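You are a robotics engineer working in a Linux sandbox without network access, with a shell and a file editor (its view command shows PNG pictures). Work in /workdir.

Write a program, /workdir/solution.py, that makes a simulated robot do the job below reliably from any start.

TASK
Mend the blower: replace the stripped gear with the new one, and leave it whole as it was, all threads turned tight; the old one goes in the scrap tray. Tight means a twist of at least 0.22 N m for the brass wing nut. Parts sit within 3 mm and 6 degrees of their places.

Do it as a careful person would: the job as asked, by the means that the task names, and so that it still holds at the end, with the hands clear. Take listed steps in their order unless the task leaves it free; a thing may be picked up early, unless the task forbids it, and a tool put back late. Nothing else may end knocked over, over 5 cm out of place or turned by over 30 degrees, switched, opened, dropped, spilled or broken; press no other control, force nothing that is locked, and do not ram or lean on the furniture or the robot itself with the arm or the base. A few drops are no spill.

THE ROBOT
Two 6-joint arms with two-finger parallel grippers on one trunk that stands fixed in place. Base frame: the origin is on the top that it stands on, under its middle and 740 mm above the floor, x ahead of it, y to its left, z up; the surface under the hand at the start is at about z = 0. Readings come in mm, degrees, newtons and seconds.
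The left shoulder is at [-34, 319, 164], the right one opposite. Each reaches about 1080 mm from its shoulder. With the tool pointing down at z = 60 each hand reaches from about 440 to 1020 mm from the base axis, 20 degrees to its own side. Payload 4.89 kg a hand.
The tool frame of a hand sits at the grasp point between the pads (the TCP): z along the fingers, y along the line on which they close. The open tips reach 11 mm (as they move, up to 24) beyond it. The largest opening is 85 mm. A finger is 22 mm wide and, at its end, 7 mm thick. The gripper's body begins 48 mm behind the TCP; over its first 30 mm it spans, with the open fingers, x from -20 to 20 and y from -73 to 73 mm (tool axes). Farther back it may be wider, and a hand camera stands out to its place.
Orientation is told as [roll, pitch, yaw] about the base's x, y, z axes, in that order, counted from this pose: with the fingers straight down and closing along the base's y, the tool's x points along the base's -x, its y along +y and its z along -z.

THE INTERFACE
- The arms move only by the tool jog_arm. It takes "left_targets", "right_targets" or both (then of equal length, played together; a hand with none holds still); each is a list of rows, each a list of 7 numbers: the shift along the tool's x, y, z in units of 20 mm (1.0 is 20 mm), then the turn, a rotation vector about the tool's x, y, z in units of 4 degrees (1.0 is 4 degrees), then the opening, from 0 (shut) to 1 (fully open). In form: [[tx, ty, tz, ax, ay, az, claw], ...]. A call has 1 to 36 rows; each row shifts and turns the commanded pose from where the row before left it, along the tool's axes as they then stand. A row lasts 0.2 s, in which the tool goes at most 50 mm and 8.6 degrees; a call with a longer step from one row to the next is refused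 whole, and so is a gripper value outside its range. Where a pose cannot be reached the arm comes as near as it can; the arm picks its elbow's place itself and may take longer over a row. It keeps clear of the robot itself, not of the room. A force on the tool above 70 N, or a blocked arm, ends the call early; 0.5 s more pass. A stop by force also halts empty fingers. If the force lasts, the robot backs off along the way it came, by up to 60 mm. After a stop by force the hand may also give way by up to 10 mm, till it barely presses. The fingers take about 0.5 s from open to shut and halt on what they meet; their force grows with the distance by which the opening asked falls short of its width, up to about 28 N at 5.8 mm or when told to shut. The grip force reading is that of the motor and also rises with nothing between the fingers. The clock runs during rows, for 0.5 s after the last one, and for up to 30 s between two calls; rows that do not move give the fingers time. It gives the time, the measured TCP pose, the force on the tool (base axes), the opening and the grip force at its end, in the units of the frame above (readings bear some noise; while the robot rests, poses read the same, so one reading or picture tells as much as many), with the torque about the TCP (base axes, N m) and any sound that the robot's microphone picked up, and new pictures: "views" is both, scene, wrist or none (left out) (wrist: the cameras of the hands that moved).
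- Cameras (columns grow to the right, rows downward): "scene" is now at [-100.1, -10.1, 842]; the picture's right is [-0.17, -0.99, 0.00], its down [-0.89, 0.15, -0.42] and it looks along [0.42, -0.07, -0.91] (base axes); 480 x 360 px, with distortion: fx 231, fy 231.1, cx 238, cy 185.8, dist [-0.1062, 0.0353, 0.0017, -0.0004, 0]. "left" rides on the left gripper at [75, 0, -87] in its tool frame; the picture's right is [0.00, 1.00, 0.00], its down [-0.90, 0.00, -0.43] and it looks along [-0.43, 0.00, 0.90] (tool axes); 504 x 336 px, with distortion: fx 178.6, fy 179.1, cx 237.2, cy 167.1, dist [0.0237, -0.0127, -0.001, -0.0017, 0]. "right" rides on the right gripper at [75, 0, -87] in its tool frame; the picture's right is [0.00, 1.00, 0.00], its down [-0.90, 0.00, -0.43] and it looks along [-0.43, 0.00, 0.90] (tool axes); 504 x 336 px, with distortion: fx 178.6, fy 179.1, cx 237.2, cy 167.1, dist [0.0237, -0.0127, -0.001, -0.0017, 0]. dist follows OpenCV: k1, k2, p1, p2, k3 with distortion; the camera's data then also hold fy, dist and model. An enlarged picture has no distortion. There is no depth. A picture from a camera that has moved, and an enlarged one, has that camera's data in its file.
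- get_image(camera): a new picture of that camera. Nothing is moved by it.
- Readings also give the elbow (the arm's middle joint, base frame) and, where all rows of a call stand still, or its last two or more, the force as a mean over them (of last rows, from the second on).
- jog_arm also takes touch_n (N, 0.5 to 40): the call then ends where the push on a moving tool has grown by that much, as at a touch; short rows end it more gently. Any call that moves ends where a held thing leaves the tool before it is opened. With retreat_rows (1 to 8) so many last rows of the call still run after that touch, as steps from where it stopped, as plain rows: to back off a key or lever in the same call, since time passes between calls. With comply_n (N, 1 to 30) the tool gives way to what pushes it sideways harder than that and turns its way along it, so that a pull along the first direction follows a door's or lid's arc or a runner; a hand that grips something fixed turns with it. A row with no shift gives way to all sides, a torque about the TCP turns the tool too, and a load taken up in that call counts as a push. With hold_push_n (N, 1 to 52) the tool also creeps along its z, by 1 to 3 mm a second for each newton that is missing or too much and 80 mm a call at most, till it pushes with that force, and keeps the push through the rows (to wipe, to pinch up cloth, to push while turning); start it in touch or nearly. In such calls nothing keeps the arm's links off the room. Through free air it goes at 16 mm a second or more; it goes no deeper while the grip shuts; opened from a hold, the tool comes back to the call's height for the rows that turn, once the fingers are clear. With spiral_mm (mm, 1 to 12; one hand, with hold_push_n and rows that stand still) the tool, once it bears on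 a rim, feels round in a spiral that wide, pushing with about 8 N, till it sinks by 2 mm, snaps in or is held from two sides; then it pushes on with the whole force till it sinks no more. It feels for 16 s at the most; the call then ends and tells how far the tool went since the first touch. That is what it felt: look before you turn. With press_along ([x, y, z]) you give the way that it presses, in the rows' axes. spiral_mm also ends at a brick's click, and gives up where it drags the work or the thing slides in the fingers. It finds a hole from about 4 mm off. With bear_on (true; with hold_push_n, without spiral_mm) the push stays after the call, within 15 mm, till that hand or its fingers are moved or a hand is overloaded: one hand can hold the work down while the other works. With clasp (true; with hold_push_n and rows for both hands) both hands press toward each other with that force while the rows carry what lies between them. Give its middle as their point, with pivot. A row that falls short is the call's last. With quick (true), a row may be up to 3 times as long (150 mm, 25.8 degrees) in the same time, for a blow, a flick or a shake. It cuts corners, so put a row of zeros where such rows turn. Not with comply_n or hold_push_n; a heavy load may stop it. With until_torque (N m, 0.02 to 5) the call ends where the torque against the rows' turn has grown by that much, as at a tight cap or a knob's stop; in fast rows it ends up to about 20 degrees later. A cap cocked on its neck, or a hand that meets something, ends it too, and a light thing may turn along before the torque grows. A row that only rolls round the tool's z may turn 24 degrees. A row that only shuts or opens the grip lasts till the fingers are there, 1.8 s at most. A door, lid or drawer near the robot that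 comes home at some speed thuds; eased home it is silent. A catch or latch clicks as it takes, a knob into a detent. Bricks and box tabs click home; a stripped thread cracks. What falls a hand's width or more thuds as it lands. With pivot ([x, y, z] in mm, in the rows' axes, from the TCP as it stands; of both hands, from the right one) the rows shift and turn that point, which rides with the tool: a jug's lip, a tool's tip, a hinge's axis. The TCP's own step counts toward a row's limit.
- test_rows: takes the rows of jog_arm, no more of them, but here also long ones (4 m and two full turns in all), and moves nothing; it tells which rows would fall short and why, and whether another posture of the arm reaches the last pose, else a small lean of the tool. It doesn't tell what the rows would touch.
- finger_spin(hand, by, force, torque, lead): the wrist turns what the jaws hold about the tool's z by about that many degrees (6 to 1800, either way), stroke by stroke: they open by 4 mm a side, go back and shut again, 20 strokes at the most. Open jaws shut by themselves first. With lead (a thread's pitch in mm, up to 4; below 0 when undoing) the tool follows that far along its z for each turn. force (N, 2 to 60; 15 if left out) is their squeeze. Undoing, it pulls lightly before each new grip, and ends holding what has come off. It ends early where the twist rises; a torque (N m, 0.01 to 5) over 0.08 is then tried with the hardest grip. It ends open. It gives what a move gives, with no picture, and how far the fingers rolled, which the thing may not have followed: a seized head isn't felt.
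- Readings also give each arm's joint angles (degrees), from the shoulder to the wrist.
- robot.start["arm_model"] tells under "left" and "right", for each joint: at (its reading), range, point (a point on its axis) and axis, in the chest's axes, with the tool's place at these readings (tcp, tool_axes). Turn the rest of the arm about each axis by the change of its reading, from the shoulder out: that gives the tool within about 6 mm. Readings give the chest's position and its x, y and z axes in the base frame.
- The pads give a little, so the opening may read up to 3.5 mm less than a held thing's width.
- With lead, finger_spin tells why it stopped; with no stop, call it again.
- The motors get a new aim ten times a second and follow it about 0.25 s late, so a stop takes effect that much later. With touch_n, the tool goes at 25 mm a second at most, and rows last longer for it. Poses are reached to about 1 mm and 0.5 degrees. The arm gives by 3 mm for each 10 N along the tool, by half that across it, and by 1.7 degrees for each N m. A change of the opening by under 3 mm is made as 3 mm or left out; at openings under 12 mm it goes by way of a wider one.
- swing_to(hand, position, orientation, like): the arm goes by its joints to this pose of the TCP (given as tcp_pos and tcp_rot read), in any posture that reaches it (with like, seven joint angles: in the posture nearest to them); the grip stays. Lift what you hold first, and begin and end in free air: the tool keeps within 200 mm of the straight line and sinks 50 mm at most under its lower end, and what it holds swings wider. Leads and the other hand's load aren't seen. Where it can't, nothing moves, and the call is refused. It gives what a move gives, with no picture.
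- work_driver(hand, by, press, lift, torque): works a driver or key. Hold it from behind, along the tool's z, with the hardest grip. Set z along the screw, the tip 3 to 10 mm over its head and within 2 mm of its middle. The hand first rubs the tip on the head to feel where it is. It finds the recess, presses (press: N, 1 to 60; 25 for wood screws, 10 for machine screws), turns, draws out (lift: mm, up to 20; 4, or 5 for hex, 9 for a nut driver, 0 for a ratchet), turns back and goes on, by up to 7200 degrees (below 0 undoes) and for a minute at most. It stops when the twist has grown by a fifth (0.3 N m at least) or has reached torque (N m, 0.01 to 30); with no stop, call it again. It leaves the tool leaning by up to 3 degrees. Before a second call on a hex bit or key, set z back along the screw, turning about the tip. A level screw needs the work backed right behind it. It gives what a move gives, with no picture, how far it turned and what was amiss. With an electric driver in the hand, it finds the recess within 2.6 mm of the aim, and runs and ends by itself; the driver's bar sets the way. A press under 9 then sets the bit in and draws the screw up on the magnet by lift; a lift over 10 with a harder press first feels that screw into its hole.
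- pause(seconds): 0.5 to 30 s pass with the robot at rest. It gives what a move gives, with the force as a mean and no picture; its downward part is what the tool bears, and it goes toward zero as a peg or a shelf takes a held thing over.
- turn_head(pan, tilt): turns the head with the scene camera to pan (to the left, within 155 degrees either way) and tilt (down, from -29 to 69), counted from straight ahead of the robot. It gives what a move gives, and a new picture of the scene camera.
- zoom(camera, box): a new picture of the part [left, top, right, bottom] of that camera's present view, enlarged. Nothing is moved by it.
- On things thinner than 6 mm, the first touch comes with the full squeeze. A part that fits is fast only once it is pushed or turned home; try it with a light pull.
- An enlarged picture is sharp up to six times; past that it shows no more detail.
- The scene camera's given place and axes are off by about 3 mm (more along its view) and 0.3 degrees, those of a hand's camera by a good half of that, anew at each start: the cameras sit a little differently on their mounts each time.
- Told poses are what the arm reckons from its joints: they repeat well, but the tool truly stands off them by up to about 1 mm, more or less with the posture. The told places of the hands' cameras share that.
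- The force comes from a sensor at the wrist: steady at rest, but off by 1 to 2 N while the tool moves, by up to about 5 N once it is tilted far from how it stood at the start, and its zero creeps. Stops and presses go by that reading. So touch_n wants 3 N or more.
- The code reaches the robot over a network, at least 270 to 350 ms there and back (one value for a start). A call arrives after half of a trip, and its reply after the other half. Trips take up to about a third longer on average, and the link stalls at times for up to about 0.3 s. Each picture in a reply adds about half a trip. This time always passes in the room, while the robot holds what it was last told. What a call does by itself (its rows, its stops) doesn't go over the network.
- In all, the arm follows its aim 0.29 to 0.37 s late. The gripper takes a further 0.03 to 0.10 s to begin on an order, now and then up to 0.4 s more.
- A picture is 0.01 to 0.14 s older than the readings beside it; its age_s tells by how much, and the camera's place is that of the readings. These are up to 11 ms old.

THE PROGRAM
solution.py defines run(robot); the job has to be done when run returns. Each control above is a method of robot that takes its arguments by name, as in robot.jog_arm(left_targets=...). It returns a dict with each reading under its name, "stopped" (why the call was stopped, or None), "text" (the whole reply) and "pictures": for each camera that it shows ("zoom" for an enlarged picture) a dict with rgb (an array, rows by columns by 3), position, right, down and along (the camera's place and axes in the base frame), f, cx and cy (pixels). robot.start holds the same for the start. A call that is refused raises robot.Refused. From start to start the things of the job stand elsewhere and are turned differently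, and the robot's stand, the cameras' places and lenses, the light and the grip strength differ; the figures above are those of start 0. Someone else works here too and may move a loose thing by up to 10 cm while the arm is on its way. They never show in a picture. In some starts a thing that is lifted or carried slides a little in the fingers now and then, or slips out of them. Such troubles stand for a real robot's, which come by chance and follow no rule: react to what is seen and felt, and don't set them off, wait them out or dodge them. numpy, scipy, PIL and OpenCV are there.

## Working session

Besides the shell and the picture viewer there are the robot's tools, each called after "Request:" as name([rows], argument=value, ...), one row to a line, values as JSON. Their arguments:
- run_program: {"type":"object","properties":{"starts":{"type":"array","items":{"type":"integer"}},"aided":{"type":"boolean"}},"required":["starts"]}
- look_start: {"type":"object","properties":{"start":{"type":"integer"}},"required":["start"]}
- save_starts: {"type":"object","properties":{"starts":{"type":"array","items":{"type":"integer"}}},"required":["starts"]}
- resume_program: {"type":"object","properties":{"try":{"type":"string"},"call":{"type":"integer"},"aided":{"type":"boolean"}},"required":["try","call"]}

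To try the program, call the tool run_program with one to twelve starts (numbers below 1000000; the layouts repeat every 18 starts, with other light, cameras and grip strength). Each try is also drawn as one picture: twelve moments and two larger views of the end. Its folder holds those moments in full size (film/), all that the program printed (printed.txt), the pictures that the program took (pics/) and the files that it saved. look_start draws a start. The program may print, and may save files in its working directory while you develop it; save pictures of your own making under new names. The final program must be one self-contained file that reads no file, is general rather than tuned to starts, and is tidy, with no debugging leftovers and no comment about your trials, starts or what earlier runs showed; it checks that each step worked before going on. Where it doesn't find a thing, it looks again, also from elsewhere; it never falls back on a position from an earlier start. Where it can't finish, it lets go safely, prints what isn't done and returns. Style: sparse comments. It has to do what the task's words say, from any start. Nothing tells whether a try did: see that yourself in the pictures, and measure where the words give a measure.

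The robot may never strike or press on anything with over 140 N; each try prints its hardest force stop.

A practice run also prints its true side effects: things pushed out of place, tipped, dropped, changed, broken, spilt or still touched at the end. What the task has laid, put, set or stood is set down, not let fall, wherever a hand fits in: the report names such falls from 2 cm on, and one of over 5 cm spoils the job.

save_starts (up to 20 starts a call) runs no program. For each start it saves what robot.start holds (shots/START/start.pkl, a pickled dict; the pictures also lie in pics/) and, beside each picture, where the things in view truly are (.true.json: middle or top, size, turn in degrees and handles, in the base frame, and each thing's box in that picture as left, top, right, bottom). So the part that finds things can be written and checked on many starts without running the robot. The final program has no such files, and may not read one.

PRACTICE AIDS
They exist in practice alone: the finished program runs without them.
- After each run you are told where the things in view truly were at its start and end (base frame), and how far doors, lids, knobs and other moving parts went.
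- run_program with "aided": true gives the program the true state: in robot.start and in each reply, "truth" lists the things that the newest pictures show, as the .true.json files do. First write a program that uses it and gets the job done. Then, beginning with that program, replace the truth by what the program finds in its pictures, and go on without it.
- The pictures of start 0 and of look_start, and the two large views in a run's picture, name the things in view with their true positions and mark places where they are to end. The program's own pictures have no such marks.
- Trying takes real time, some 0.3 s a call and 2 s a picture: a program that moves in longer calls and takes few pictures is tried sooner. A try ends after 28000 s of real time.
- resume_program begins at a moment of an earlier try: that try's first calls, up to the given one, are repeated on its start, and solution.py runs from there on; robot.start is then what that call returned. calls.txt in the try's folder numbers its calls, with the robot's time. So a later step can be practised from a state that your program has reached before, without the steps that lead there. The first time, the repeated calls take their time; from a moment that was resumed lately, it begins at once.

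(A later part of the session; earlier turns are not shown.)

View /tmp/m.png

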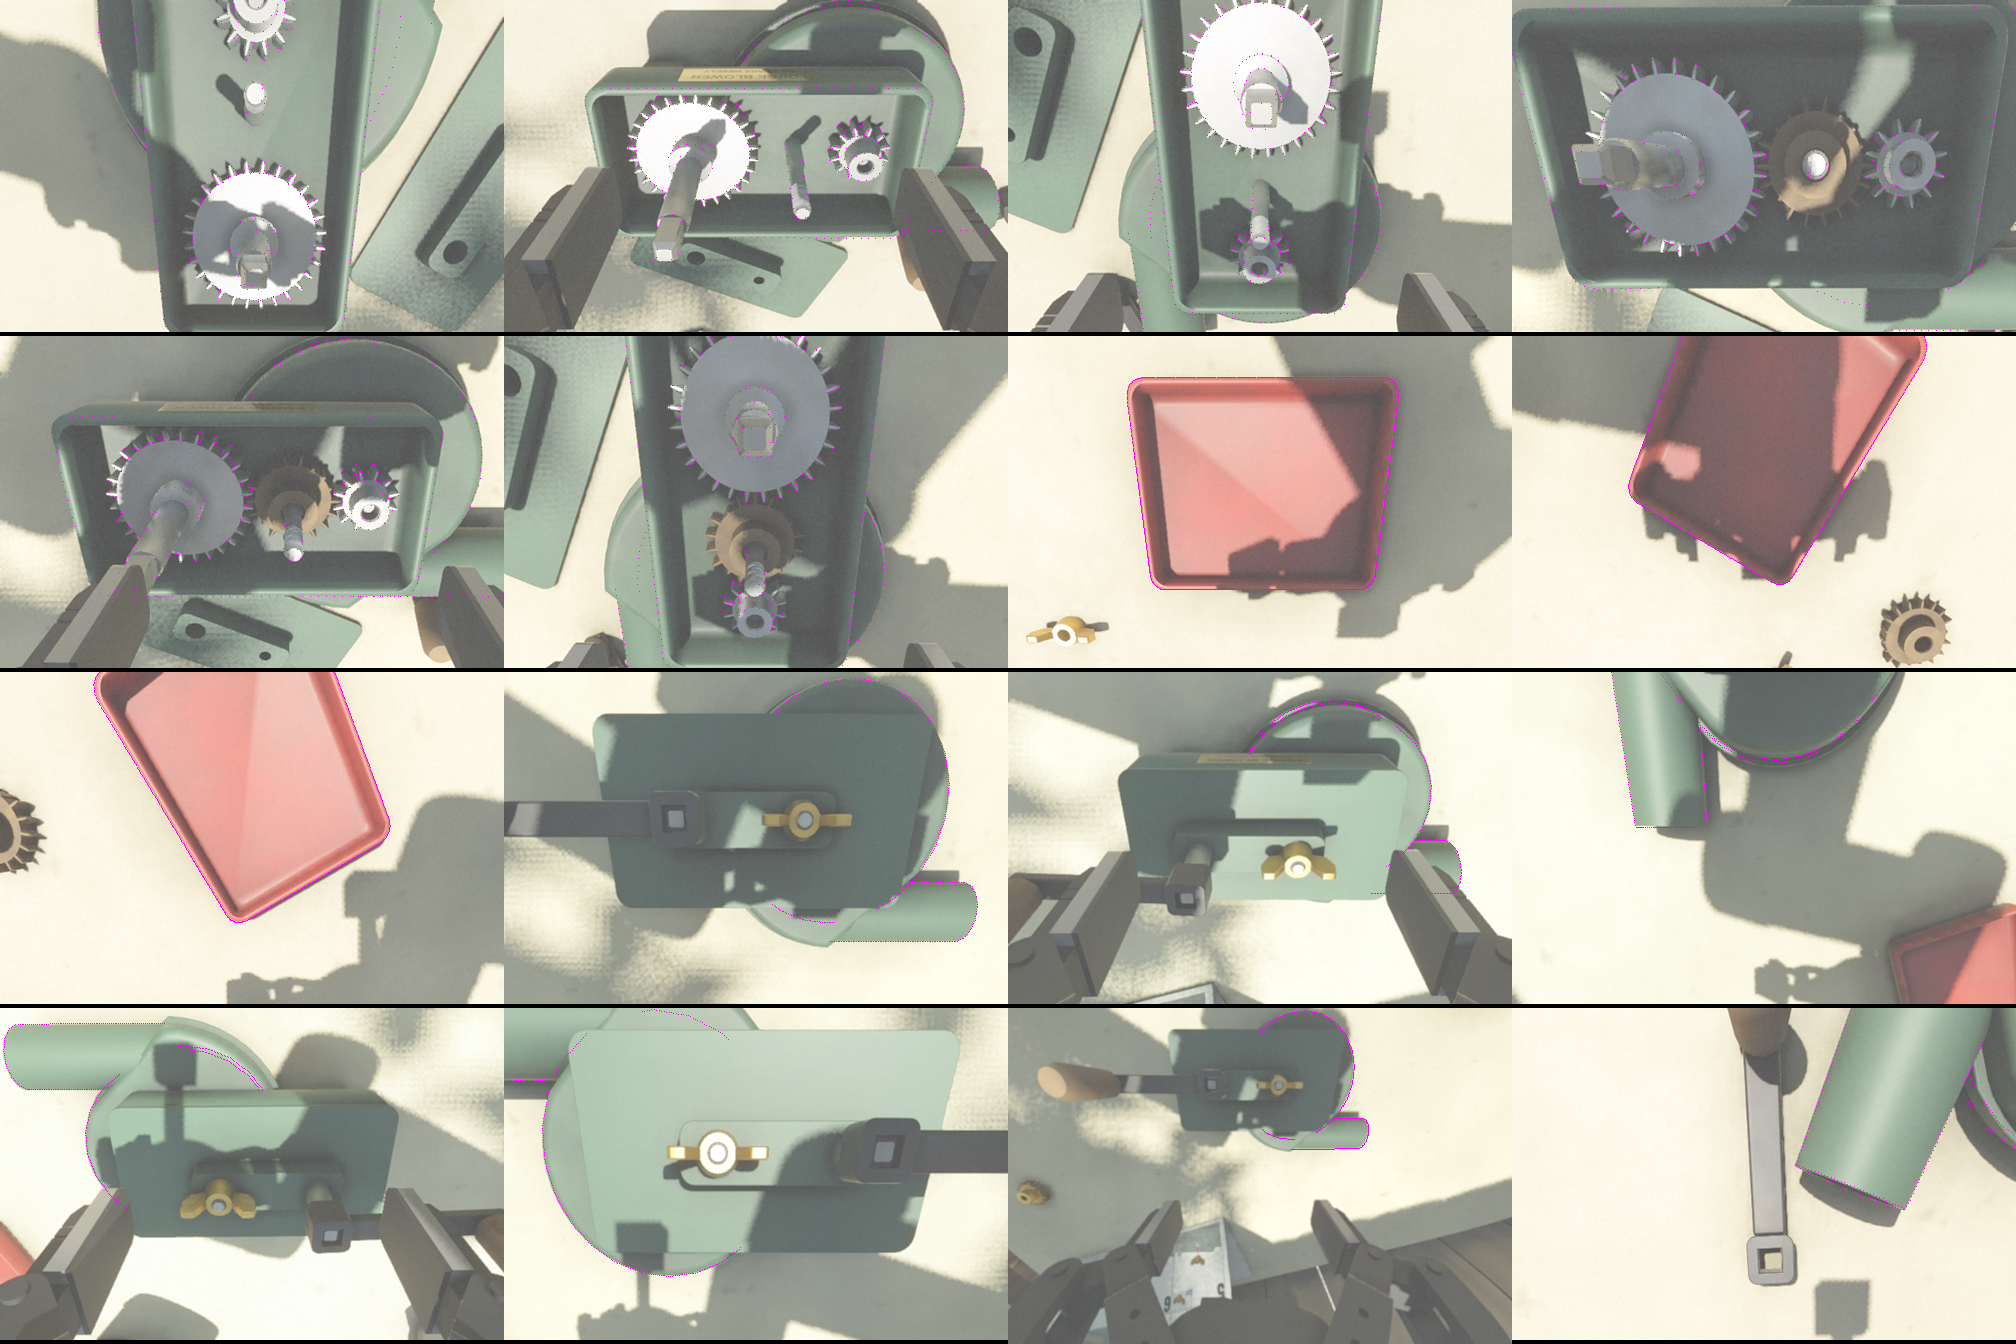

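```bash
cd /workdir && ls && ls dev src runs && cat src/a_geometry.py && cat src/b_shapes.py
```

```text
dev
pics
runs
shots
solution.py
src
start0
dev:
base.py
fit_gear.py
fit_open.py
fit_top.py
maps.py
mont.py
shapefit.py
teeth.py
tools.py
xopen.pkl
xtop.pkl

runs:
002_start3
003_start8
004_start8
005_start8
006_start8
007_start4
008_start8

src:
a_geometry.py
b_shapes.py
"""Replace the stripped gear of the forge blower and put the blower together again."""
import itertools
import re

import cv2
import numpy as np
from scipy.spatial import ConvexHull
from scipy.spatial.transform import Rotation

# ---------------------------------------------------------------- frames (mm, degrees)

UP = np.array([0.0, 0.0, 1.0])
FLIP = np.diag([-1.0, 1.0, -1.0, 1.0])


def frame(x=0.0, y=0.0, z=0.0, yaw=0.0, pitch=0.0, roll=0.0):
    T = np.eye(4)
    T[:3, :3] = Rotation.from_euler('xyz', [roll, pitch, yaw], degrees=True).as_matrix()
    T[:3, 3] = x, y, z
    return T


def inv(T):
    out = np.eye(4)
    out[:3, :3] = T[:3, :3].T
    out[:3, 3] = -T[:3, :3].T @ T[:3, 3]
    return out


def apply(T, points):
    return np.asarray(points, float) @ T[:3, :3].T + T[:3, 3]


def nudged(T, step):
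    """T shifted (mm) and turned (rotation vector, degrees) in its own axes."""
    D = np.eye(4)
    D[:3, :3] = Rotation.from_rotvec(step[3:], degrees=True).as_matrix()
    D[:3, 3] = step[:3]
    return T @ D


def step_between(A, B):
    D = inv(A) @ B
    return np.r_[D[:3, 3], Rotation.from_matrix(D[:3, :3]).as_rotvec(degrees=True)]


def raised(T, dz):
    return frame(z=dz) @ T


def yaw_of(T):
    return float(np.degrees(np.arctan2(T[1, 0], T[0, 0])))


def tilt_of(T):
    return float(np.degrees(np.arccos(np.clip(T[2, 2], -1, 1))))


def wrap(angle, period=360.0):
    return (angle + period / 2) % period - period / 2


def norm(v):
    return float(np.linalg.norm(v))


def unit(v):
    return v / np.maximum(np.linalg.norm(v, axis=-1, keepdims=True), 1e-9)


# ---------------------------------------------------------------- shapes

def ring(r, z, x=0.0, y=0.0, n=24):
    a = np.arange(n) * 2 * np.pi / n
    return np.c_[x + r * np.cos(a), y + r * np.sin(a), np.full(n, float(z))]


def outline(x0, x1, y0, y1, z, r=0.0):
    """A rectangle with rounded corners."""
    points = []
    for k, (x, y) in enumerate([(x1 - r, y1 - r), (x0 + r, y1 - r), (x0 + r, y0 + r), (x1 - r, y0 + r)]):
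        for a in np.radians(90 * k + (np.linspace(0, 90, 5) if r else np.zeros(1))):
            points.append([x + r * np.cos(a), y + r * np.sin(a), z])
    return np.array(points)


class Shape:
    """Convex solids and drawn lines, with the edges that a camera can see of them."""

    def __init__(self):
        self.edges = np.zeros((0, 13))
        self.solids = []
        self.corners = np.zeros((0, 3))

    def _edges(self, a, b, n1, n2, crease):
        rows = np.c_[a, b, np.broadcast_to(n1, a.shape), np.broadcast_to(n2, a.shape), np.broadcast_to(crease, len(a))]
        self.edges = np.vstack([self.edges, rows])

    def solid(self, low, high, foot=True, top=True, sides=True):
        low, high = np.array(low, float), np.array(high, float)
        middle = (low.mean(0) + high.mean(0)) / 2
        low2, high2 = np.roll(low, -1, 0), np.roll(high, -1, 0)
        walls = unit(np.cross(low2 - low + high2 - high, high - low))
        walls *= np.sign(np.sum(walls * (low - middle), 1))[:, None]
        planes = [np.c_[walls, np.sum(walls * low, 1)]]
        for rim, rim2, drawn in ((low, low2, foot), (high, high2, top)):
            cap = unit(np.cross(rim, rim2).sum(0))
            cap *= np.sign(cap @ (rim[0] - middle))
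            planes.append([[*cap, cap @ rim[0]]])
            self._edges(rim, rim2, walls, cap, drawn) if drawn is not None else None
        if sides:
            before = np.roll(walls, 1, 0)
            self._edges(low, high, walls, before, np.sum(walls * before, 1) < 0.8)
        self.solids.append(np.vstack(planes))
        self.corners = np.vstack([self.corners, low, high])
        return self

    def box(self, x0, x1, y0, y1, z0, z1, r=0.0, **drawn):
        return self.solid(outline(x0, x1, y0, y1, z0, r), outline(x0, x1, y0, y1, z1, r), **drawn)

    def round(self, r0, z0, r1, z1, x=0.0, y=0.0, **drawn):
        return self.solid(ring(r0, z0, x, y), ring(r1, z1, x, y), **drawn)

    def line(self, points, normal=UP, closed=True):
        points = np.array(points, float)
        ends = np.roll(points, -1, 0)
        n = len(points) - (not closed)
        self._edges(points[:n], ends[:n], np.array(normal, float), np.array(normal, float), True)
        return self

    def add(self, other, T=np.eye(4), drawn=True):
        R = T[:3, :3]
        if drawn:
            e = other.edges
            self._edges(apply(T, e[:, :3]), apply(T, e[:, 3:6]), e[:, 6:9] @ R.T, e[:, 9:12] @ R.T, e[:, 12])
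        for planes in other.solids:
            normals = planes[:, :3] @ R.T
            self.solids.append(np.c_[normals, planes[:, 3] + normals @ T[:3, 3]])
        self.corners = np.vstack([self.corners, apply(T, other.corners)])
        return self

    def hides(self, points, eye, grown=-0.25):
        hidden = np.zeros(len(points), bool)
        rays = eye - points
        for planes in self.solids:
            depth = planes[:, 3] + grown - points @ planes[:, :3].T
            slope = rays @ planes[:, :3].T
            t = depth / np.where(np.abs(slope) < 1e-9, 1e-9, slope)
            enter = np.where(slope <= -1e-9, t, 0).max(1)
            leave = np.where(slope > -1e-9, t, 1).min(1)
            hidden |= np.maximum(enter, 0) < np.minimum(leave, 1)
        return hidden

    def seen_from(self, eye, count):
        """About so many points on the edges that are in sight, and their directions."""
        e = self.edges
        to_eye = unit(eye - (e[:, :3] + e[:, 3:6]) / 2)
        f1, f2 = np.sum(e[:, 6:9] * to_eye, 1), np.sum(e[:, 9:12] * to_eye, 1)
        keep = (f1 * f2 < 0) | ((e[:, 12] > 0) & (np.maximum(f1, f2) > 0.05))
        a, d = e[keep, :3], e[keep, 3:6] - e[keep, :3]
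        length = np.linalg.norm(np.cross(d, to_eye[keep]), axis=1)
        run = np.r_[0, np.cumsum(length)]
        at = (np.arange(count) + 0.5) / count * run[-1]
        k = np.clip(np.searchsorted(run, at) - 1, 0, len(a) - 1)
        points = a[k] + d[k] * ((at - run[k]) / length[k])[:, None]
        shown = ~self.hides(points, eye)
        return points[shown], unit(d[k])[shown]
```

```bash
cd /workdir && cat dev/base.py && cat dev/shapefit.py && cat dev/tools.py && cat dev/mont.py
```

```text
import numpy as np, cv2, pickle, time
from scipy.spatial.transform import Rotation as Rot
R0 = np.diag([-1.0, 1.0, -1.0])
def rpy2R(rpy): return Rot.from_euler('xyz', rpy, degrees=True).as_matrix() @ R0
def R2rpy(R): return Rot.from_matrix(R @ R0.T).as_euler('xyz', degrees=True)
def Rz(a): return Rot.from_euler('z', a, degrees=True).as_matrix()
class Bot:
    def __init__(s, robot):
        s.r = robot; s.last = robot.start; s.n = 0
    def pose(s, h):
        return np.array(s.last[h+'_tcp_pos'], float), rpy2R(s.last[h+'_tcp_rot'])
    def call(s, name, **k):
        o = getattr(s.r, name)(**k)
        if 'left_tcp_pos' in o: s.last = o
        return o
    def rows(s, h, p, R, g, step=40., astep=8., frm=None):
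        p0, Ra = frm if frm else s.pose(h)
        rv = Rot.from_matrix(Ra.T @ R).as_rotvec(degrees=True)
        n = int(max(1, np.ceil(np.linalg.norm(p-p0)/step), np.ceil(np.linalg.norm(rv)/astep)))
        out = []
        for i in range(n):
            Ri = Ra @ Rot.from_rotvec(rv*i/n, degrees=True).as_matrix()
            out.append([*(Ri.T @ (p-p0)/n/20), *(rv/n/4), g])
        return [[float(x) for x in r] for r in out]
    def move(s, h, p, R, g, step=40., astep=8., **k):
        rows = s.rows(h, np.array(p, float), R, g, step, astep)
        for i in range(0, len(rows), 36):
            o = s.call('jog_arm', **{h+'_targets': rows[i:i+36]}, **k)
            if o['stopped']: break
        return o
    def save(s, pic, name):
        cv2.imwrite(name+'.png', pic['rgb'][..., ::-1])
        pickle.dump(pic, open(name+'.pkl', 'wb'))
CAMP = np.array([75, 0, -87.])
CAMR = np.array([[0, 1, 0], [-0.9023, 0, -0.4312], [-0.4312, 0, 0.9023]]).T
def look_pose(target, az, el, dist):
    """tool pose whose camera looks at target from azimuth az (camera side), elevation el."""
    a, e = np.radians([az, el])
    v = np.array([np.cos(a)*np.cos(e), np.sin(a)*np.cos(e), np.sin(e)])
    along = -v
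    right = np.array([np.sin(a), -np.cos(a), 0])
    down = np.cross(along, right)
    C = np.stack([right, down, along], 1)
    R = C @ CAMR.T
    return np.array(target)+v*dist - R @ CAMP, R
def project(pic, P):
    P = np.atleast_2d(np.asarray(P, float)) - pic['position']
    x, y, z = P @ pic['right'], P @ pic['down'], P @ pic['along']
    x, y = x/z, y/z
    if 'dist' in pic:
        k1, k2, p1, p2, k3 = pic['dist']
        r2 = x*x+y*y
        f = 1+k1*r2+k2*r2*r2+k3*r2**3
        x, y = x*f+2*p1*x*y+p2*(r2+2*x*x), y*f+p1*(r2+2*y*y)+2*p2*x*y
    return np.stack([pic['f']*x+pic['cx'], pic.get('fy', pic['f'])*y+pic['cy']], 1)
def truth(o):
    t = o['truth']
    if isinstance(t, dict): t = t.get('things', t)
    return {x['name']: x for x in t}
def zoom_at(b, h, pic, P, w, name):
    u, v = project(pic, P)[0]
    hh = w*2/3
    x0 = int(np.clip(u-w/2, 0, 504-w)); y0 = int(np.clip(v-hh/2, 0, 336-hh))
    o = b.call('zoom', camera=h, box=[x0, y0, int(x0+w), int(y0+hh)])
    z = o['pictures']['zoom']; z['tcp'] = b.pose(h)
    b.save(z, name)
    return z
def down_pose(yaw): return rpy2R([0, 0, yaw])
def brief(o, h, tag=''):
    extra = [l for l in o['text'].split('\n') if not l.startswith(('time','left_','right_','chest','head','left joints','right joints'))]
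    print(tag, 't', o.get('time'), o.get(h+'_tcp_pos'), o.get(h+'_tcp_rot'), 'F', o.get(h+'_ft_force'), 'M', o.get(h+'_moment'), 'gap', o.get(h+'_finger_gap'), o.get(h+'_gripper_force'), 'stop', o['stopped'], extra)
def grip(b, h, g, n=1, **k):
    return b.call('jog_arm', **{h+'_targets': [[0,0,0,0,0,0,g]]*n}, **k)
def snap(b, h, name, P=None, w=120):
    o = b.call('get_image', camera=h); pic = o['pictures'][h]; pic['tcp'] = b.pose(h); b.save(pic, name+'_full')
    if P is not None: zoom_at(b, h, pic, P, w, name)
    return o
def tr(o, *names):
    T = truth(o)
    for n in T:
        if not names or any(k in n for k in names): print('   ', {k:v for k,v in T[n].items() if k!='box'})
import sys, pickle
for f in ('a_geometry','b_shapes'): exec(open(f'/workdir/src/{f}.py').read())
def load(f): return pickle.load(open(f,'rb'))
def camT(pic):
    T=np.eye(4); T[:3,:3]=Rotation.from_matrix(np.c_[pic['right'],pic['down'],pic['along']]).as_matrix(); T[:3,3]=pic['position']; return T
def proj(pic,C,P):
    q=apply(inv(C),P); x,y=q[:,0]/q[:,2],q[:,1]/q[:,2]
    if 'dist' in pic:
        k1,k2,p1,p2,k3=pic['dist']; r2=x*x+y*y; f=1+k1*r2+k2*r2*r2
        x,y=x*f+2*p1*x*y+p2*(r2+2*x*x), y*f+p1*(r2+2*y*y)+2*p2*x*y
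    return np.c_[pic['f']*x+pic['cx'], pic.get('fy',pic['f'])*y+pic['cy']]
def feat(pic):
    if 'feat' not in pic:
        L=np.log(pic['rgb'].astype(np.float32)+15)
        pic['feat']=cv2.GaussianBlur(np.dstack([L.mean(2),1.5*(L[...,0]-L[...,1]),1.2*(L[...,2]-L[...,1])]),(0,0),0.9)
    return pic['feat']
def peaks(pic,uv,n,rng):
    F=feat(pic); t=np.c_[-n[:,1],n[:,0]]; k=np.arange(-rng-2,rng+3)
    prof=0
    for s in (-2,0,2):
        xy=(uv[:,None]+n[:,None]*k[None,:,None]+t[:,None]*s).astype(np.float32)
        prof=prof+cv2.remap(F,xy[...,0],xy[...,1],cv2.INTER_LINEAR,borderMode=cv2.BORDER_REPLICATE)/3
    g=np.linalg.norm(prof[:,2:]-prof[:,:-2],axis=2)/2
    a,b,c=g[:,:-2],g[:,1:-1],g[:,2:]
    ispk=(b>a)&(b>=c)
    off=k[2:-2]+0.5*(a-c)/np.minimum(a-2*b+c,-1e-9)*ispk
    return off, ispk*b*b/(b*b+0.015**2)*np.minimum(1,(b/0.06)**0.3)
def draw(pic,C,shape,T,up=2,pts=True):
    im=cv2.resize((255*(pic['rgb']/max(np.percentile(pic['rgb'],99.5),1)).clip(0,1)**0.65).astype(np.uint8)[...,::-1],None,fx=up,fy=up,interpolation=cv2.INTER_CUBIC)
    P,_=shape.seen_from(apply(inv(T),C[:3,3]),900)
    for u,v in (proj(pic,C,apply(T,P))+0.5)*up-0.5:
        if abs(u)<1e4 and abs(v)<1e4: cv2.circle(im,(int(round(u)),int(round(v))),1 if up>1 else 0,(255,0,255),-1)
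    return im
def sheet(ims,cols,out='/tmp/m.png'):
    h=max(i.shape[0] for i in ims); w=max(i.shape[1] for i in ims)
    W=np.zeros((h*((len(ims)+cols-1)//cols),w*cols,3),np.uint8)
    for k,i in enumerate(ims): W[h*(k//cols):h*(k//cols)+i.shape[0],w*(k%cols):w*(k%cols)+i.shape[1]]=i
    cv2.imwrite(out,W)
def seg_samples(shape,eye,count):
    P,D=shape.seen_from(eye,count); e=shape.edges; d=e[:,3:6]-e[:,:3]; L2=np.maximum((d*d).sum(1),1e-9)
    t=np.clip(np.einsum('nmk,mk->nm',P[:,None]-e[None,:,:3],d)/L2,0,1)
    dist=np.linalg.norm(e[None,:,:3]+t[...,None]*d-P[:,None],axis=2); k=dist.argmin(1)
    return k,t[np.arange(len(k)),k],D
def fit(obs,x,sig,sigmas=(12,8,6,4,3,2,1.5,1.2,1.2),verbose=True):
    """obs: list of (pic, camkey, fn(x)->(shape,T)); x dict of params; sig dict of the free ones."""
    keys=list(sig); x0=dict(x); x=dict(x)
    cam=lambda x,pic,c: nudged(camT(pic),np.array([x.get(f'{c}{i}',0) for i in range(6)]))
    for s in sigmas:
        S=[]
        for pic,c,fn in obs:
            sh,T=fn(x); C=cam(x,pic,c); k,t,D=seg_samples(sh,apply(inv(T),C[:3,3]),500)
            at=lambda sh,k=k,t=t: sh.edges[k,:3]+t[:,None]*(sh.edges[k,3:6]-sh.edges[k,:3])
            uv=proj(pic,C,apply(T,at(sh))); tg=unit(proj(pic,C,apply(T,at(sh)+0.1*D))-uv); n=np.c_[tg[:,1],-tg[:,0]]
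            H,W=pic['rgb'].shape[:2]; ok=(uv[:,0]>4)&(uv[:,0]<W-5)&(uv[:,1]>4)&(uv[:,1]<H-5)
            off,st=peaks(pic,uv,n,int(3*s)+1); S.append((at,uv,n,off,st*ok[:,None]))
        J=np.zeros((sum(len(q[1]) for q in S),len(keys)))
        for j,key in enumerate(keys):
            y=dict(x); y[key]=y.get(key,0)+0.01; cache={}; col=[]
            for (pic,c,fn),(at,uv,n,_,_) in zip(obs,S):
                if fn not in cache: cache[fn]=fn(y)
                sh,T=cache[fn]; col.append(((proj(pic,cam(y,pic,c),apply(T,at(sh)))-uv)*n).sum(1)/0.01)
            J[:,j]=np.concatenate(col)
        off=np.vstack([q[3] for q in S]); st=np.vstack([q[4] for q in S]); d=np.zeros(len(keys))
        Pr=np.diag([1/sig[k]**2 for k in keys]); cur=np.array([x.get(k,0)-x0.get(k,0) for k in keys])
        for it in range(6):
            p=st*np.exp(-0.5*((off-(J@d)[:,None])/s)**2); tot=p.sum(1); w=tot/(tot+0.15)*np.minimum(p.max(1)+0.2,1); m=(p*off).sum(1)/np.maximum(tot,1e-9)
            A=(J.T*w)@J/(4*s*s)+Pr; d=np.linalg.solve(A,(J.T*w)@m/(4*s*s)-Pr@cur)
        for j,k in enumerate(keys): x[k]=x.get(k,0)+d[j]
    if verbose:
        sd=np.sqrt(np.diag(np.linalg.inv(A)))
        print('rms',np.sqrt((w*(m-J@d)**2).sum()/w.sum()),'inl',w.mean()); print(', '.join(f'{k}={x[k]:.2f}±{e:.2f}' for k,e in zip(keys,sd)))
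    return x,cam
def show(obs,x,cols=3,up=1,out='/tmp/m.png'):
    cam=lambda x,pic,c: nudged(camT(pic),np.array([x.get(f'{c}{i}',0) for i in range(6)]))
    sheet([draw(pic,cam(x,pic,c),*fn(x),up=up) for pic,c,fn in obs],cols,out)
def camsig(c,t=4,r=0.3): return {f'{c}{i}':(t if i<3 else r) for i in range(6)}
import sys; sys.path.insert(0,'/workdir/dev')
from base import *
def load(f): return pickle.load(open(f,'rb'))
def ortho(pic, org, yaw, z, xr, yr, s, grid=10):
    xs = np.arange(xr[0], xr[1], 1/s); ys = np.arange(yr[1], yr[0], -1/s)
    X, Y = np.meshgrid(xs, ys)
    P = np.stack([X.ravel(), Y.ravel(), np.full(X.size, z)], 1) @ Rz(yaw).T + [org[0], org[1], 0]
    uv = project(pic, P).reshape(*X.shape, 2).astype(np.float32)
    im = cv2.remap(pic['rgb'], uv[...,0], uv[...,1], cv2.INTER_CUBIC)[..., ::-1].copy()
    im = (255*(im/255.)**0.7).astype(np.uint8)
    if grid:
        for x in range(int(np.ceil(xr[0]/grid))*grid, int(xr[1]), grid):
            for y in range(int(np.ceil(yr[0]/grid))*grid, int(yr[1]), grid):
                cv2.drawMarker(im, (int(round((x-xr[0])*s)), int(round((yr[1]-y)*s))), (0,0,255) if x and y else (255,0,0), cv2.MARKER_CROSS, 5)
    return im
def ray(pic, u, v):
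    d = pic['along'] + pic['right']*(u-pic['cx'])/pic['f'] + pic['down']*(v-pic['cy'])/pic.get('fy',pic['f'])
    return np.array(pic['position']), d/np.linalg.norm(d)
def tri(obs):
    A = np.zeros((3,3)); b = np.zeros(3)
    for pic,u,v in obs:
        o,d = ray(pic,u,v); M = np.eye(3)-np.outer(d,d); A += M; b += M@o
    p = np.linalg.solve(A,b)
    return p, [float(np.linalg.norm(np.cross(p-ray(*x)[0], ray(*x)[1]))) for x in obs]
import sys
from PIL import Image, ImageDraw
import os
out=sys.argv[1]; cols=int(sys.argv[2]); fs=sys.argv[3:]
ims=[Image.open(f).convert('RGB') for f in fs]
w=max(i.width for i in ims); h=max(i.height for i in ims)
W=Image.new('RGB',(w*cols,h*((len(ims)+cols-1)//cols)))
for k,(i,f) in enumerate(zip(ims,fs)):
    ImageDraw.Draw(i).text((3,3),os.path.basename(f),fill=(255,0,255))
    W.paste(i,(w*(k%cols),h*(k//cols)))
W.save(out)
```

```bash
cd /workdir && cat dev/fit_top.py; cat dev/fit_open.py; cat dev/fit_gear.py; cat dev/maps.py; ls shots/0 shots/0/pics; cat shots/0/pics/*scene.true.json | head -150
```

```text
from shapefit import *
def nut(x):
    s=Shape().round(x['n0'],0,x['n1'],x['nh']).line(ring(x['nb'],x['nh']))
    pr=np.array([[7,x['za']],[x['xb'],x['zb']],[x['xt'],x['zc']],[x['xt'],x['zt']],[x['xe'],x['zt']],[7,x['zf']]])
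    w=Shape().solid(np.c_[pr[:,0],np.full(6,-x['wt']),pr[:,1]],np.c_[pr[:,0],np.full(6,x['wt']),pr[:,1]])
    return s.add(w).add(w,frame(yaw=180))
def cover(x):
    s=Shape().box(x['c0'],x['c1'],-x['cw'],x['cw'],x['cb'],x['ct'],x['cr'],foot=False)
    s.box(x['r0'],x['r1'],-x['rw'],x['rw'],x['ct'],20,x['rr'])
    return s.line(ring(x['h0'],20)).line(ring(x['h1'],20,57.5))
def crank(x):
    w=x['kw']; s=Shape().box(-w,w,-w,w,0,x['kh'],x['kr']).line(outline(-x['ks'],x['ks'],-x['ks'],x['ks'],x['kh']))
    s.box(w-1,x['al'],-x['aw'],x['aw'],x['a0'],x['a1'])
    s.round(x['g0'],x['a1'],x['g1'],x['gz'],x['gx'],top=False).round(x['g1'],x['gz'],x['g2'],62,x['gx'],foot=None)
    return s
def whole(x):
    s=Shape().add(cover(x),frame(z=82)).add(nut(x),frame(z=102)).add(crank(x),frame(57.5+x['kx'],0,x['kz'],pitch=x['kp']))
    s.round(x['sr'],100,x['sr'],124,57.5,foot=None,top=None)
    return s,frame(x['x'],x['y'],0,x['yaw'])
X=dict(n0=9.5,n1=7.7,nh=14,nb=4.1,za=3,xb=17,zb=8,xt=21,zc=14,zt=21,xe=14,zf=13,wt=2.6,
 c0=-66,c1=106,cw=48,cb=4,ct=8,cr=8,r0=-14,r1=71,rw=13,rr=6,h0=5.3,h1=7,
 kw=10,kh=20,kr=4,ks=5,al=91,aw=7,a0=9,a1=15,g0=8,g1=11,gz=50,g2=8,gx=83,kx=0,kz=124.5,kp=3,sr=6,
 x=337,y=158,yaw=-110,R0=-1.2,R1=2.6,R2=4.8,R3=.12,R4=.05,R5=.14, nx=360.3,ny=340.3,nyaw=-91,cx=460,cy=73,cyaw=-136,tx=479,ty=299,tz=1,tyaw=-87,tp=6)
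def tnut(x): return nut(x),frame(x['nx'],x['ny'],0,x['nyaw'])
def tcover(x): return cover(x),frame(x['cx'],x['cy'],0,x['cyaw'])@frame(-19.5)
def tcrank(x): return crank(x),frame(x['tx'],x['ty'],x['tz'],x['tyaw'],x['tp'])
L=lambda n: load(f'/workdir/runs/{n}.pkl')
oR=[(L(f'003_start8/v{k}_{c}'),'R',whole) for k in (0,1,3,4) for c in 'abcd']
oL=[(L(f'008_start8/cover{k}'),'L',tcover) for k in range(4)]+[(L('008_start8/nut0'),'L',tnut),(L('006_start8/b'),'L',tnut),(L('008_start8/crank2'),'L',tcrank),(L('008_start8/crank4'),'L',tcrank),(L('004_start8/e'),'L',tcrank)]
if __name__=='__main__':
    x=X
    x,_=fit(oR,x,dict(x=1,y=1,yaw=1,**camsig('R',1,.2)),sigmas=(5,4,3))
    x,_=fit(oL,x,dict(cx=1,cy=1,cyaw=1,nx=1,ny=1,nyaw=1,tx=2,ty=2,tyaw=1,**camsig('L')),sigmas=(10,8,6,5,4,3))
    sig={k:2 for k in X}; sig.update(camsig('R',1,.2)); sig.update(camsig('L',2,.2))
    x,_=fit(oR+oL,x,sig,sigmas=(7,6,5,4,3,3,2,2,1.5,1.5))
    pickle.dump(x,open('xtop.pkl','wb'))
    show(oR+oL,x,cols=5,up=1)
from shapefit import *
from fit_gear import toothed
L=lambda n: load(f'/workdir/runs/{n}.pkl')
def lying(r,x,y,z): return np.c_[np.full(16,x),y+r*np.cos(np.arange(16)*np.pi/8),z+r*np.sin(np.arange(16)*np.pi/8)]
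def body(x,closed=False):
    s=Shape().round(x['fr'],x['f0'],x['fr'],x['f1'],x['fx'],x['fy'],foot=False,top=False,sides=False)
    s.round(x['br'],0,x['br'],x['bz'],x['fx'],x['fy'],foot=False,top=False,sides=False)
    s.solid(lying(x['nr'],x['n0'],x['ny'],x['nz']),lying(x['nr'],-40,x['ny'],x['nz']),top=None)
    return s
def opened(x):
    s=body(x)
    a,b,w,t=x['b0'],x['b1'],x['bw'],x['t']
    for q in [(a,a+t,-w+5,w-5),(b-t,b,-w+5,w-5),(a+5,b-5,-w,-w+t),(a+5,b-5,w-t,w)]: s.add(Shape().box(*q,52,81),drawn=False)
    s.add(Shape().box(a,b,-w,w,48,53,8),drawn=False)
    s.line(outline(a,b,-w,w,x['bt'],x['bc']))
    s.add(toothed(28,x['wd'],x['wt'],55,x['wz'],1.2,1.0,.4,0.5),frame(57.5,yaw=180/28))
    s.add(toothed(12,x['pd'],x['pt'],55,x['wz'],1.2,1.0,.4,0.5),frame(-37.5,yaw=15))
    s.round(x['ph'],66,x['ph'],79,-37.5).line(ring(x['pb'],79,-37.5))
    s.round(x['wh'],66,x['wh'],x['whz'],57.5).round(x['sr'],x['whz'],x['sr'],x['sz'],57.5)
    q=x['sq']; s.box(57.5-q,57.5+q,-q,q,x['sz'],139.5,foot=None,top=False); q=x['sq2']; s.line(outline(57.5-q,57.5+q,-q,q,140.7))
    s.round(x['tr'],53,x['tr'],114.5,foot=None,top=False).line(ring(x['tr2'],116))
    return s,frame(x['x'],x['y'],0,x['yaw'])
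import fit_top
xt=load('xtop.pkl')
def closed(x): return body(x).add(fit_top.whole(xt)[0],drawn=False).add(Shape().box(-64,104,-46,46,48,82,8),drawn=False),frame(xt['x'],xt['y'],0,xt['yaw'])
def tray(x):
    s=Shape().line(outline(-x['tl'],x['tl'],-x['tw'],x['tw'],x['tz'],x['tc']))
    return s,frame(x['trx'],x['try'],0,x['tryaw'])
X=dict(fr=72,f0=12,f1=42,fx=-37.5,fy=0,br=78,bz=6,nr=20,n0=-142,ny=66,nz=28,b0=-64,b1=104,bw=46,t=5,bt=81,bc=8,wd=32.2,wt=37.2,wz=66,pd=12.2,pt=16.7,ph=9.5,pb=5,wh=12,whz=74,sr=6.5,sz=124,sq=4.5,sq2=3.6,tr=4,tr2=3,x=337,y=158,yaw=-110,tl=65,tw=50,tz=23,tc=6,trx=277,tryaw=-90)
X['try']=470
X.update({k:v for k,v in xt.items() if k[0] in 'LR'})
oL=[(L(f'008_start8/open{k}'),'L',opened) for k in range(3)]+[(L(f'006_start8/v{k}_a'),'L',opened) for k in (1,2,4)]
oT=[(L(f'008_start8/tray{k}'),'L',tray) for k in range(3)]
oC=[(L(f'003_start8/v{k}_a'),'R',closed) for k in range(5)]+[(L('003_start8/v0_full'),'R',closed),(L('008_start8/crank4'),'L',closed)]
if __name__=='__main__':
    x=X
    x,_=fit(oL+oT,x,dict(x=1,y=1,yaw=1,trx=1,tryaw=1,**{'try':1},**camsig('L',1,.2)),sigmas=(4,3,2))
    sig={k:1.5 for k in X if k[0]!='R' and k not in('t',)}; sig.update(camsig('L',2,.2)); sig.update({k:8 for k in 'fr f0 f1 fx fy br bz nr n0 ny nz'.split()})
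    x,_=fit(oL+oT+oC,x,sig,sigmas=(7,6,5,4,3,3,2,2,1.5,1.5))
    pickle.dump(x,open('xopen.pkl','wb'))
    show(oL+oT+oC,x,cols=4,up=1)
from shapefit import *
def toothed(n,rd,rt,z0,zd,w0,w1,w2,ch):
    s=Shape().round(rd,z0,rd,zd,foot=False,sides=False)
    pr=np.array([[rd-.3,-w0],[rt-2.2,-w1],[rt,-w2],[rt,w2],[rt-2.2,w1],[rd-.3,w0]])
    t=Shape().solid(np.c_[pr,np.full(6,z0)],np.c_[pr,np.full(6,zd-ch)],foot=False)
    for k in range(n): s.add(t,frame(yaw=360/n*k))
    return s
def gear(x):
    s=toothed(18,x['rd'],x['rt'],x['z0'],x['zd'],x['w0'],x['w1'],x['w2'],x['ch']).round(x['rh'],x['zd'],x['rh'],x['zh']).line(ring(x['rc'],x['zh']))
    return s,frame(x['x'],x['y'],0,x['yaw'])
if __name__=='__main__':
    obs=[(load(f'/workdir/runs/008_start8/gear{k}.pkl'),'R',gear) for k in range(6)]
    x=dict(rd=20,z0=1,zd=12,rh=12.5,zh=25,rc=6,w0=1.3,w1=1,w2=.4,rt=24.7,ch=1.5,x=360,y=-306,yaw=-92,R0=-2,R1=5,R2=1)
    x,_=fit(obs,x,dict(x=1,y=1,yaw=1,**camsig('R')),sigmas=(10,8,6,4,3))
    x,_=fit(obs,x,dict(x=1,y=1,yaw=1,**camsig('R'),rd=1,zd=2,rh=1,rc=1,w0=.5,w1=.5,w2=.3,rt=1,ch=1,z0=1),sigmas=(4,3,3,2,2,1.5,1.5))
    show(obs,x,cols=2,up=2)
from tools import *
import json,glob
ims=[]
for i in range(18):
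    s=load(f'/workdir/shots/{i}/start.pkl')
    T={}
    for f in glob.glob(f'/workdir/shots/{i}/pics/*.true.json'):
        for t in json.load(open(f))['things']: T[t['name']]=t
    sc=0.25
    im=ortho(s['pictures']['scene'],(0,0),-90,0,(-950,950),(-400,1000),sc,grid=200)
    px=lambda p:(int((950-p[1])*sc),int((1000-p[0])*sc))
    for y in (420,-420): cv2.circle(im,px((60,y)),int(75*sc),(255,0,255))
    t=T['leaflet']; c=np.array(t['centre']); pts=[px(c+Rz(t['yaw'])@[a*210,b*96,0]) for a,b in [(1,1),(1,-1),(-1,-1),(-1,1)]]
    cv2.polylines(im,[np.array(pts)],True,(0,255,255))
    for h in ('left','right'): cv2.drawMarker(im,px(s[h+'_tcp_pos']),(0,255,0),cv2.MARKER_TILTED_CROSS,8)
    cv2.putText(im,str(i),(5,20),0,0.7,(255,0,255),2)
    ims.append(im)
ims+= [ims[0]*0]*2
cv2.imwrite('/tmp/m.png',np.vstack([np.hstack(ims[k*4:k*4+4]) for k in range(5)]))
shots/0:
pics
start.pkl

shots/0/pics:
000_left.json
000_left.png
000_left.true.json
000_right.json
000_right.png
000_right.true.json
000_scene.json
000_scene.png
000_scene.true.json
{"time_s": 0.0, "things": [{"name": "blower housing", "centre": [225.0, -198.0, 58.0], "size": [248.0, 171.0, 116.0], "yaw": -84.0, "tilt": 0, "foot_top_z": [0.0, 116.0], "box": [235, 176, 295, 218]}, {"name": "new gear", "centre": [290.0, -424.0, 13.0], "size": [49.0, 49.0, 25.0], "yaw": -108.0, "tilt": 0, "foot_top_z": [0.0, 25.0], "box": [315, 169, 328, 180]}, {"name": "crank wheel", "centre": [226.0, -274.0, 97.0], "size": [74.0, 74.0, 86.0], "yaw": -84.0, "tilt": 0, "foot_top_z": [54.0, 141.0]}, {"name": "gear cover", "centre": [222.0, -237.0, 92.0], "size": [172.0, 96.0, 20.0], "yaw": -84.0, "tilt": 0, "foot_top_z": [82.0, 102.0], "box": [259, 171, 307, 205]}, {"name": "hand crank", "centre": [230.0, -317.0, 153.0], "size": [104.0, 22.0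, 62.0], "yaw": -84.0, "tilt": 3, "foot_top_z": [120.0, 187.0], "box": [294, 164, 328, 183]}, {"name": "brass wing nut", "centre": [221.0, -217.0, 113.0], "size": [42.0, 19.0, 21.0], "yaw": -84.0, "tilt": 0, "foot_top_z": [102.0, 123.0], "box": [275, 182, 287, 189]}, {"name": "scrap tray", "top": [327.0, 320.0, 4.0], "size": [120.0, 90.0], "yaw": -90.0}, {"name": "leaflet", "centre": [598.0, -369.0, 133.0], "size": [420.0, 193.0, 265.0], "yaw": -86.0, "tilt": 0, "foot_top_z": [0.0, 265.0], "box": [241, 55, 348, 145]}]}
```

```bash
cd /workdir && python3 dev/mont.py /tmp/m.png 4 $(for i in 0 1 2 3 4 5 6 7 8 9 10 11; do ls shots/$i/pics/*scene.png; done) && ls runs/008_start8 runs/008_start8/pics | head -120
```

```text
runs/008_start8:
calls.txt
cover0.pkl
cover0.png
cover0_full.pkl
cover0_full.png
cover1.pkl
cover1.png
cover1_full.pkl
cover1_full.png
cover2.pkl
cover2.png
cover2_full.pkl
cover2_full.png
cover3.pkl
cover3.png
cover3_full.pkl
cover3_full.png
crank0.pkl
crank0.png
crank0_full.pkl
crank0_full.png
crank1.pkl
crank1.png
crank1_full.pkl
crank1_full.png
crank2.pkl
crank2.png
crank2_full.pkl
crank2_full.png
crank3.pkl
crank3.png
crank3_full.pkl
crank3_full.png
crank4.pkl
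crank4.png
crank4_full.pkl
crank4_full.png
film
film.png
fing_r.pkl
fing_r.png
gear0.pkl
gear0.png
gear0_full.pkl
gear0_full.png
gear1.pkl
gear1.png
gear1_full.pkl
gear1_full.png
gear2.pkl
gear2.png
gear2_full.pkl
gear2_full.png
gear3.pkl
gear3.png
gear3_full.pkl
gear3_full.png
gear4.pkl
gear4.png
gear4_full.pkl
gear4_full.png
gear5.pkl
gear5.png
gear5_full.pkl
gear5_full.png
high_r.pkl
high_r.png
high_r2.pkl
high_r2.png
high_s.pkl
high_s.png
nut0.pkl
nut0.png
nut0_full.pkl
nut0_full.png
nut1.pkl
nut1.png
nut1_full.pkl
nut1_full.png
nut2.pkl
nut2.png
nut2_full.pkl
nut2_full.png
nut3.pkl
nut3.png
nut3_full.pkl
nut3_full.png
oldheld0.pkl
oldheld0.png
oldheld0_full.pkl
oldheld0_full.png
oldheld1.pkl
oldheld1.png
oldheld1_full.pkl
oldheld1_full.png
open0.pkl
open0.png
open0_full.pkl
open0_full.png
open1.pkl
open1.png
open1_full.pkl
open1_full.png
open2.pkl
open2.png
open2_full.pkl
open2_full.png
pics
printed.txt
solution.py
tray0.pkl
tray0.png
tray0_full.pkl
tray0_full.png
tray1.pkl
tray1.png
tray1_full.pkl
tray1_full.png
tray2.pkl
```

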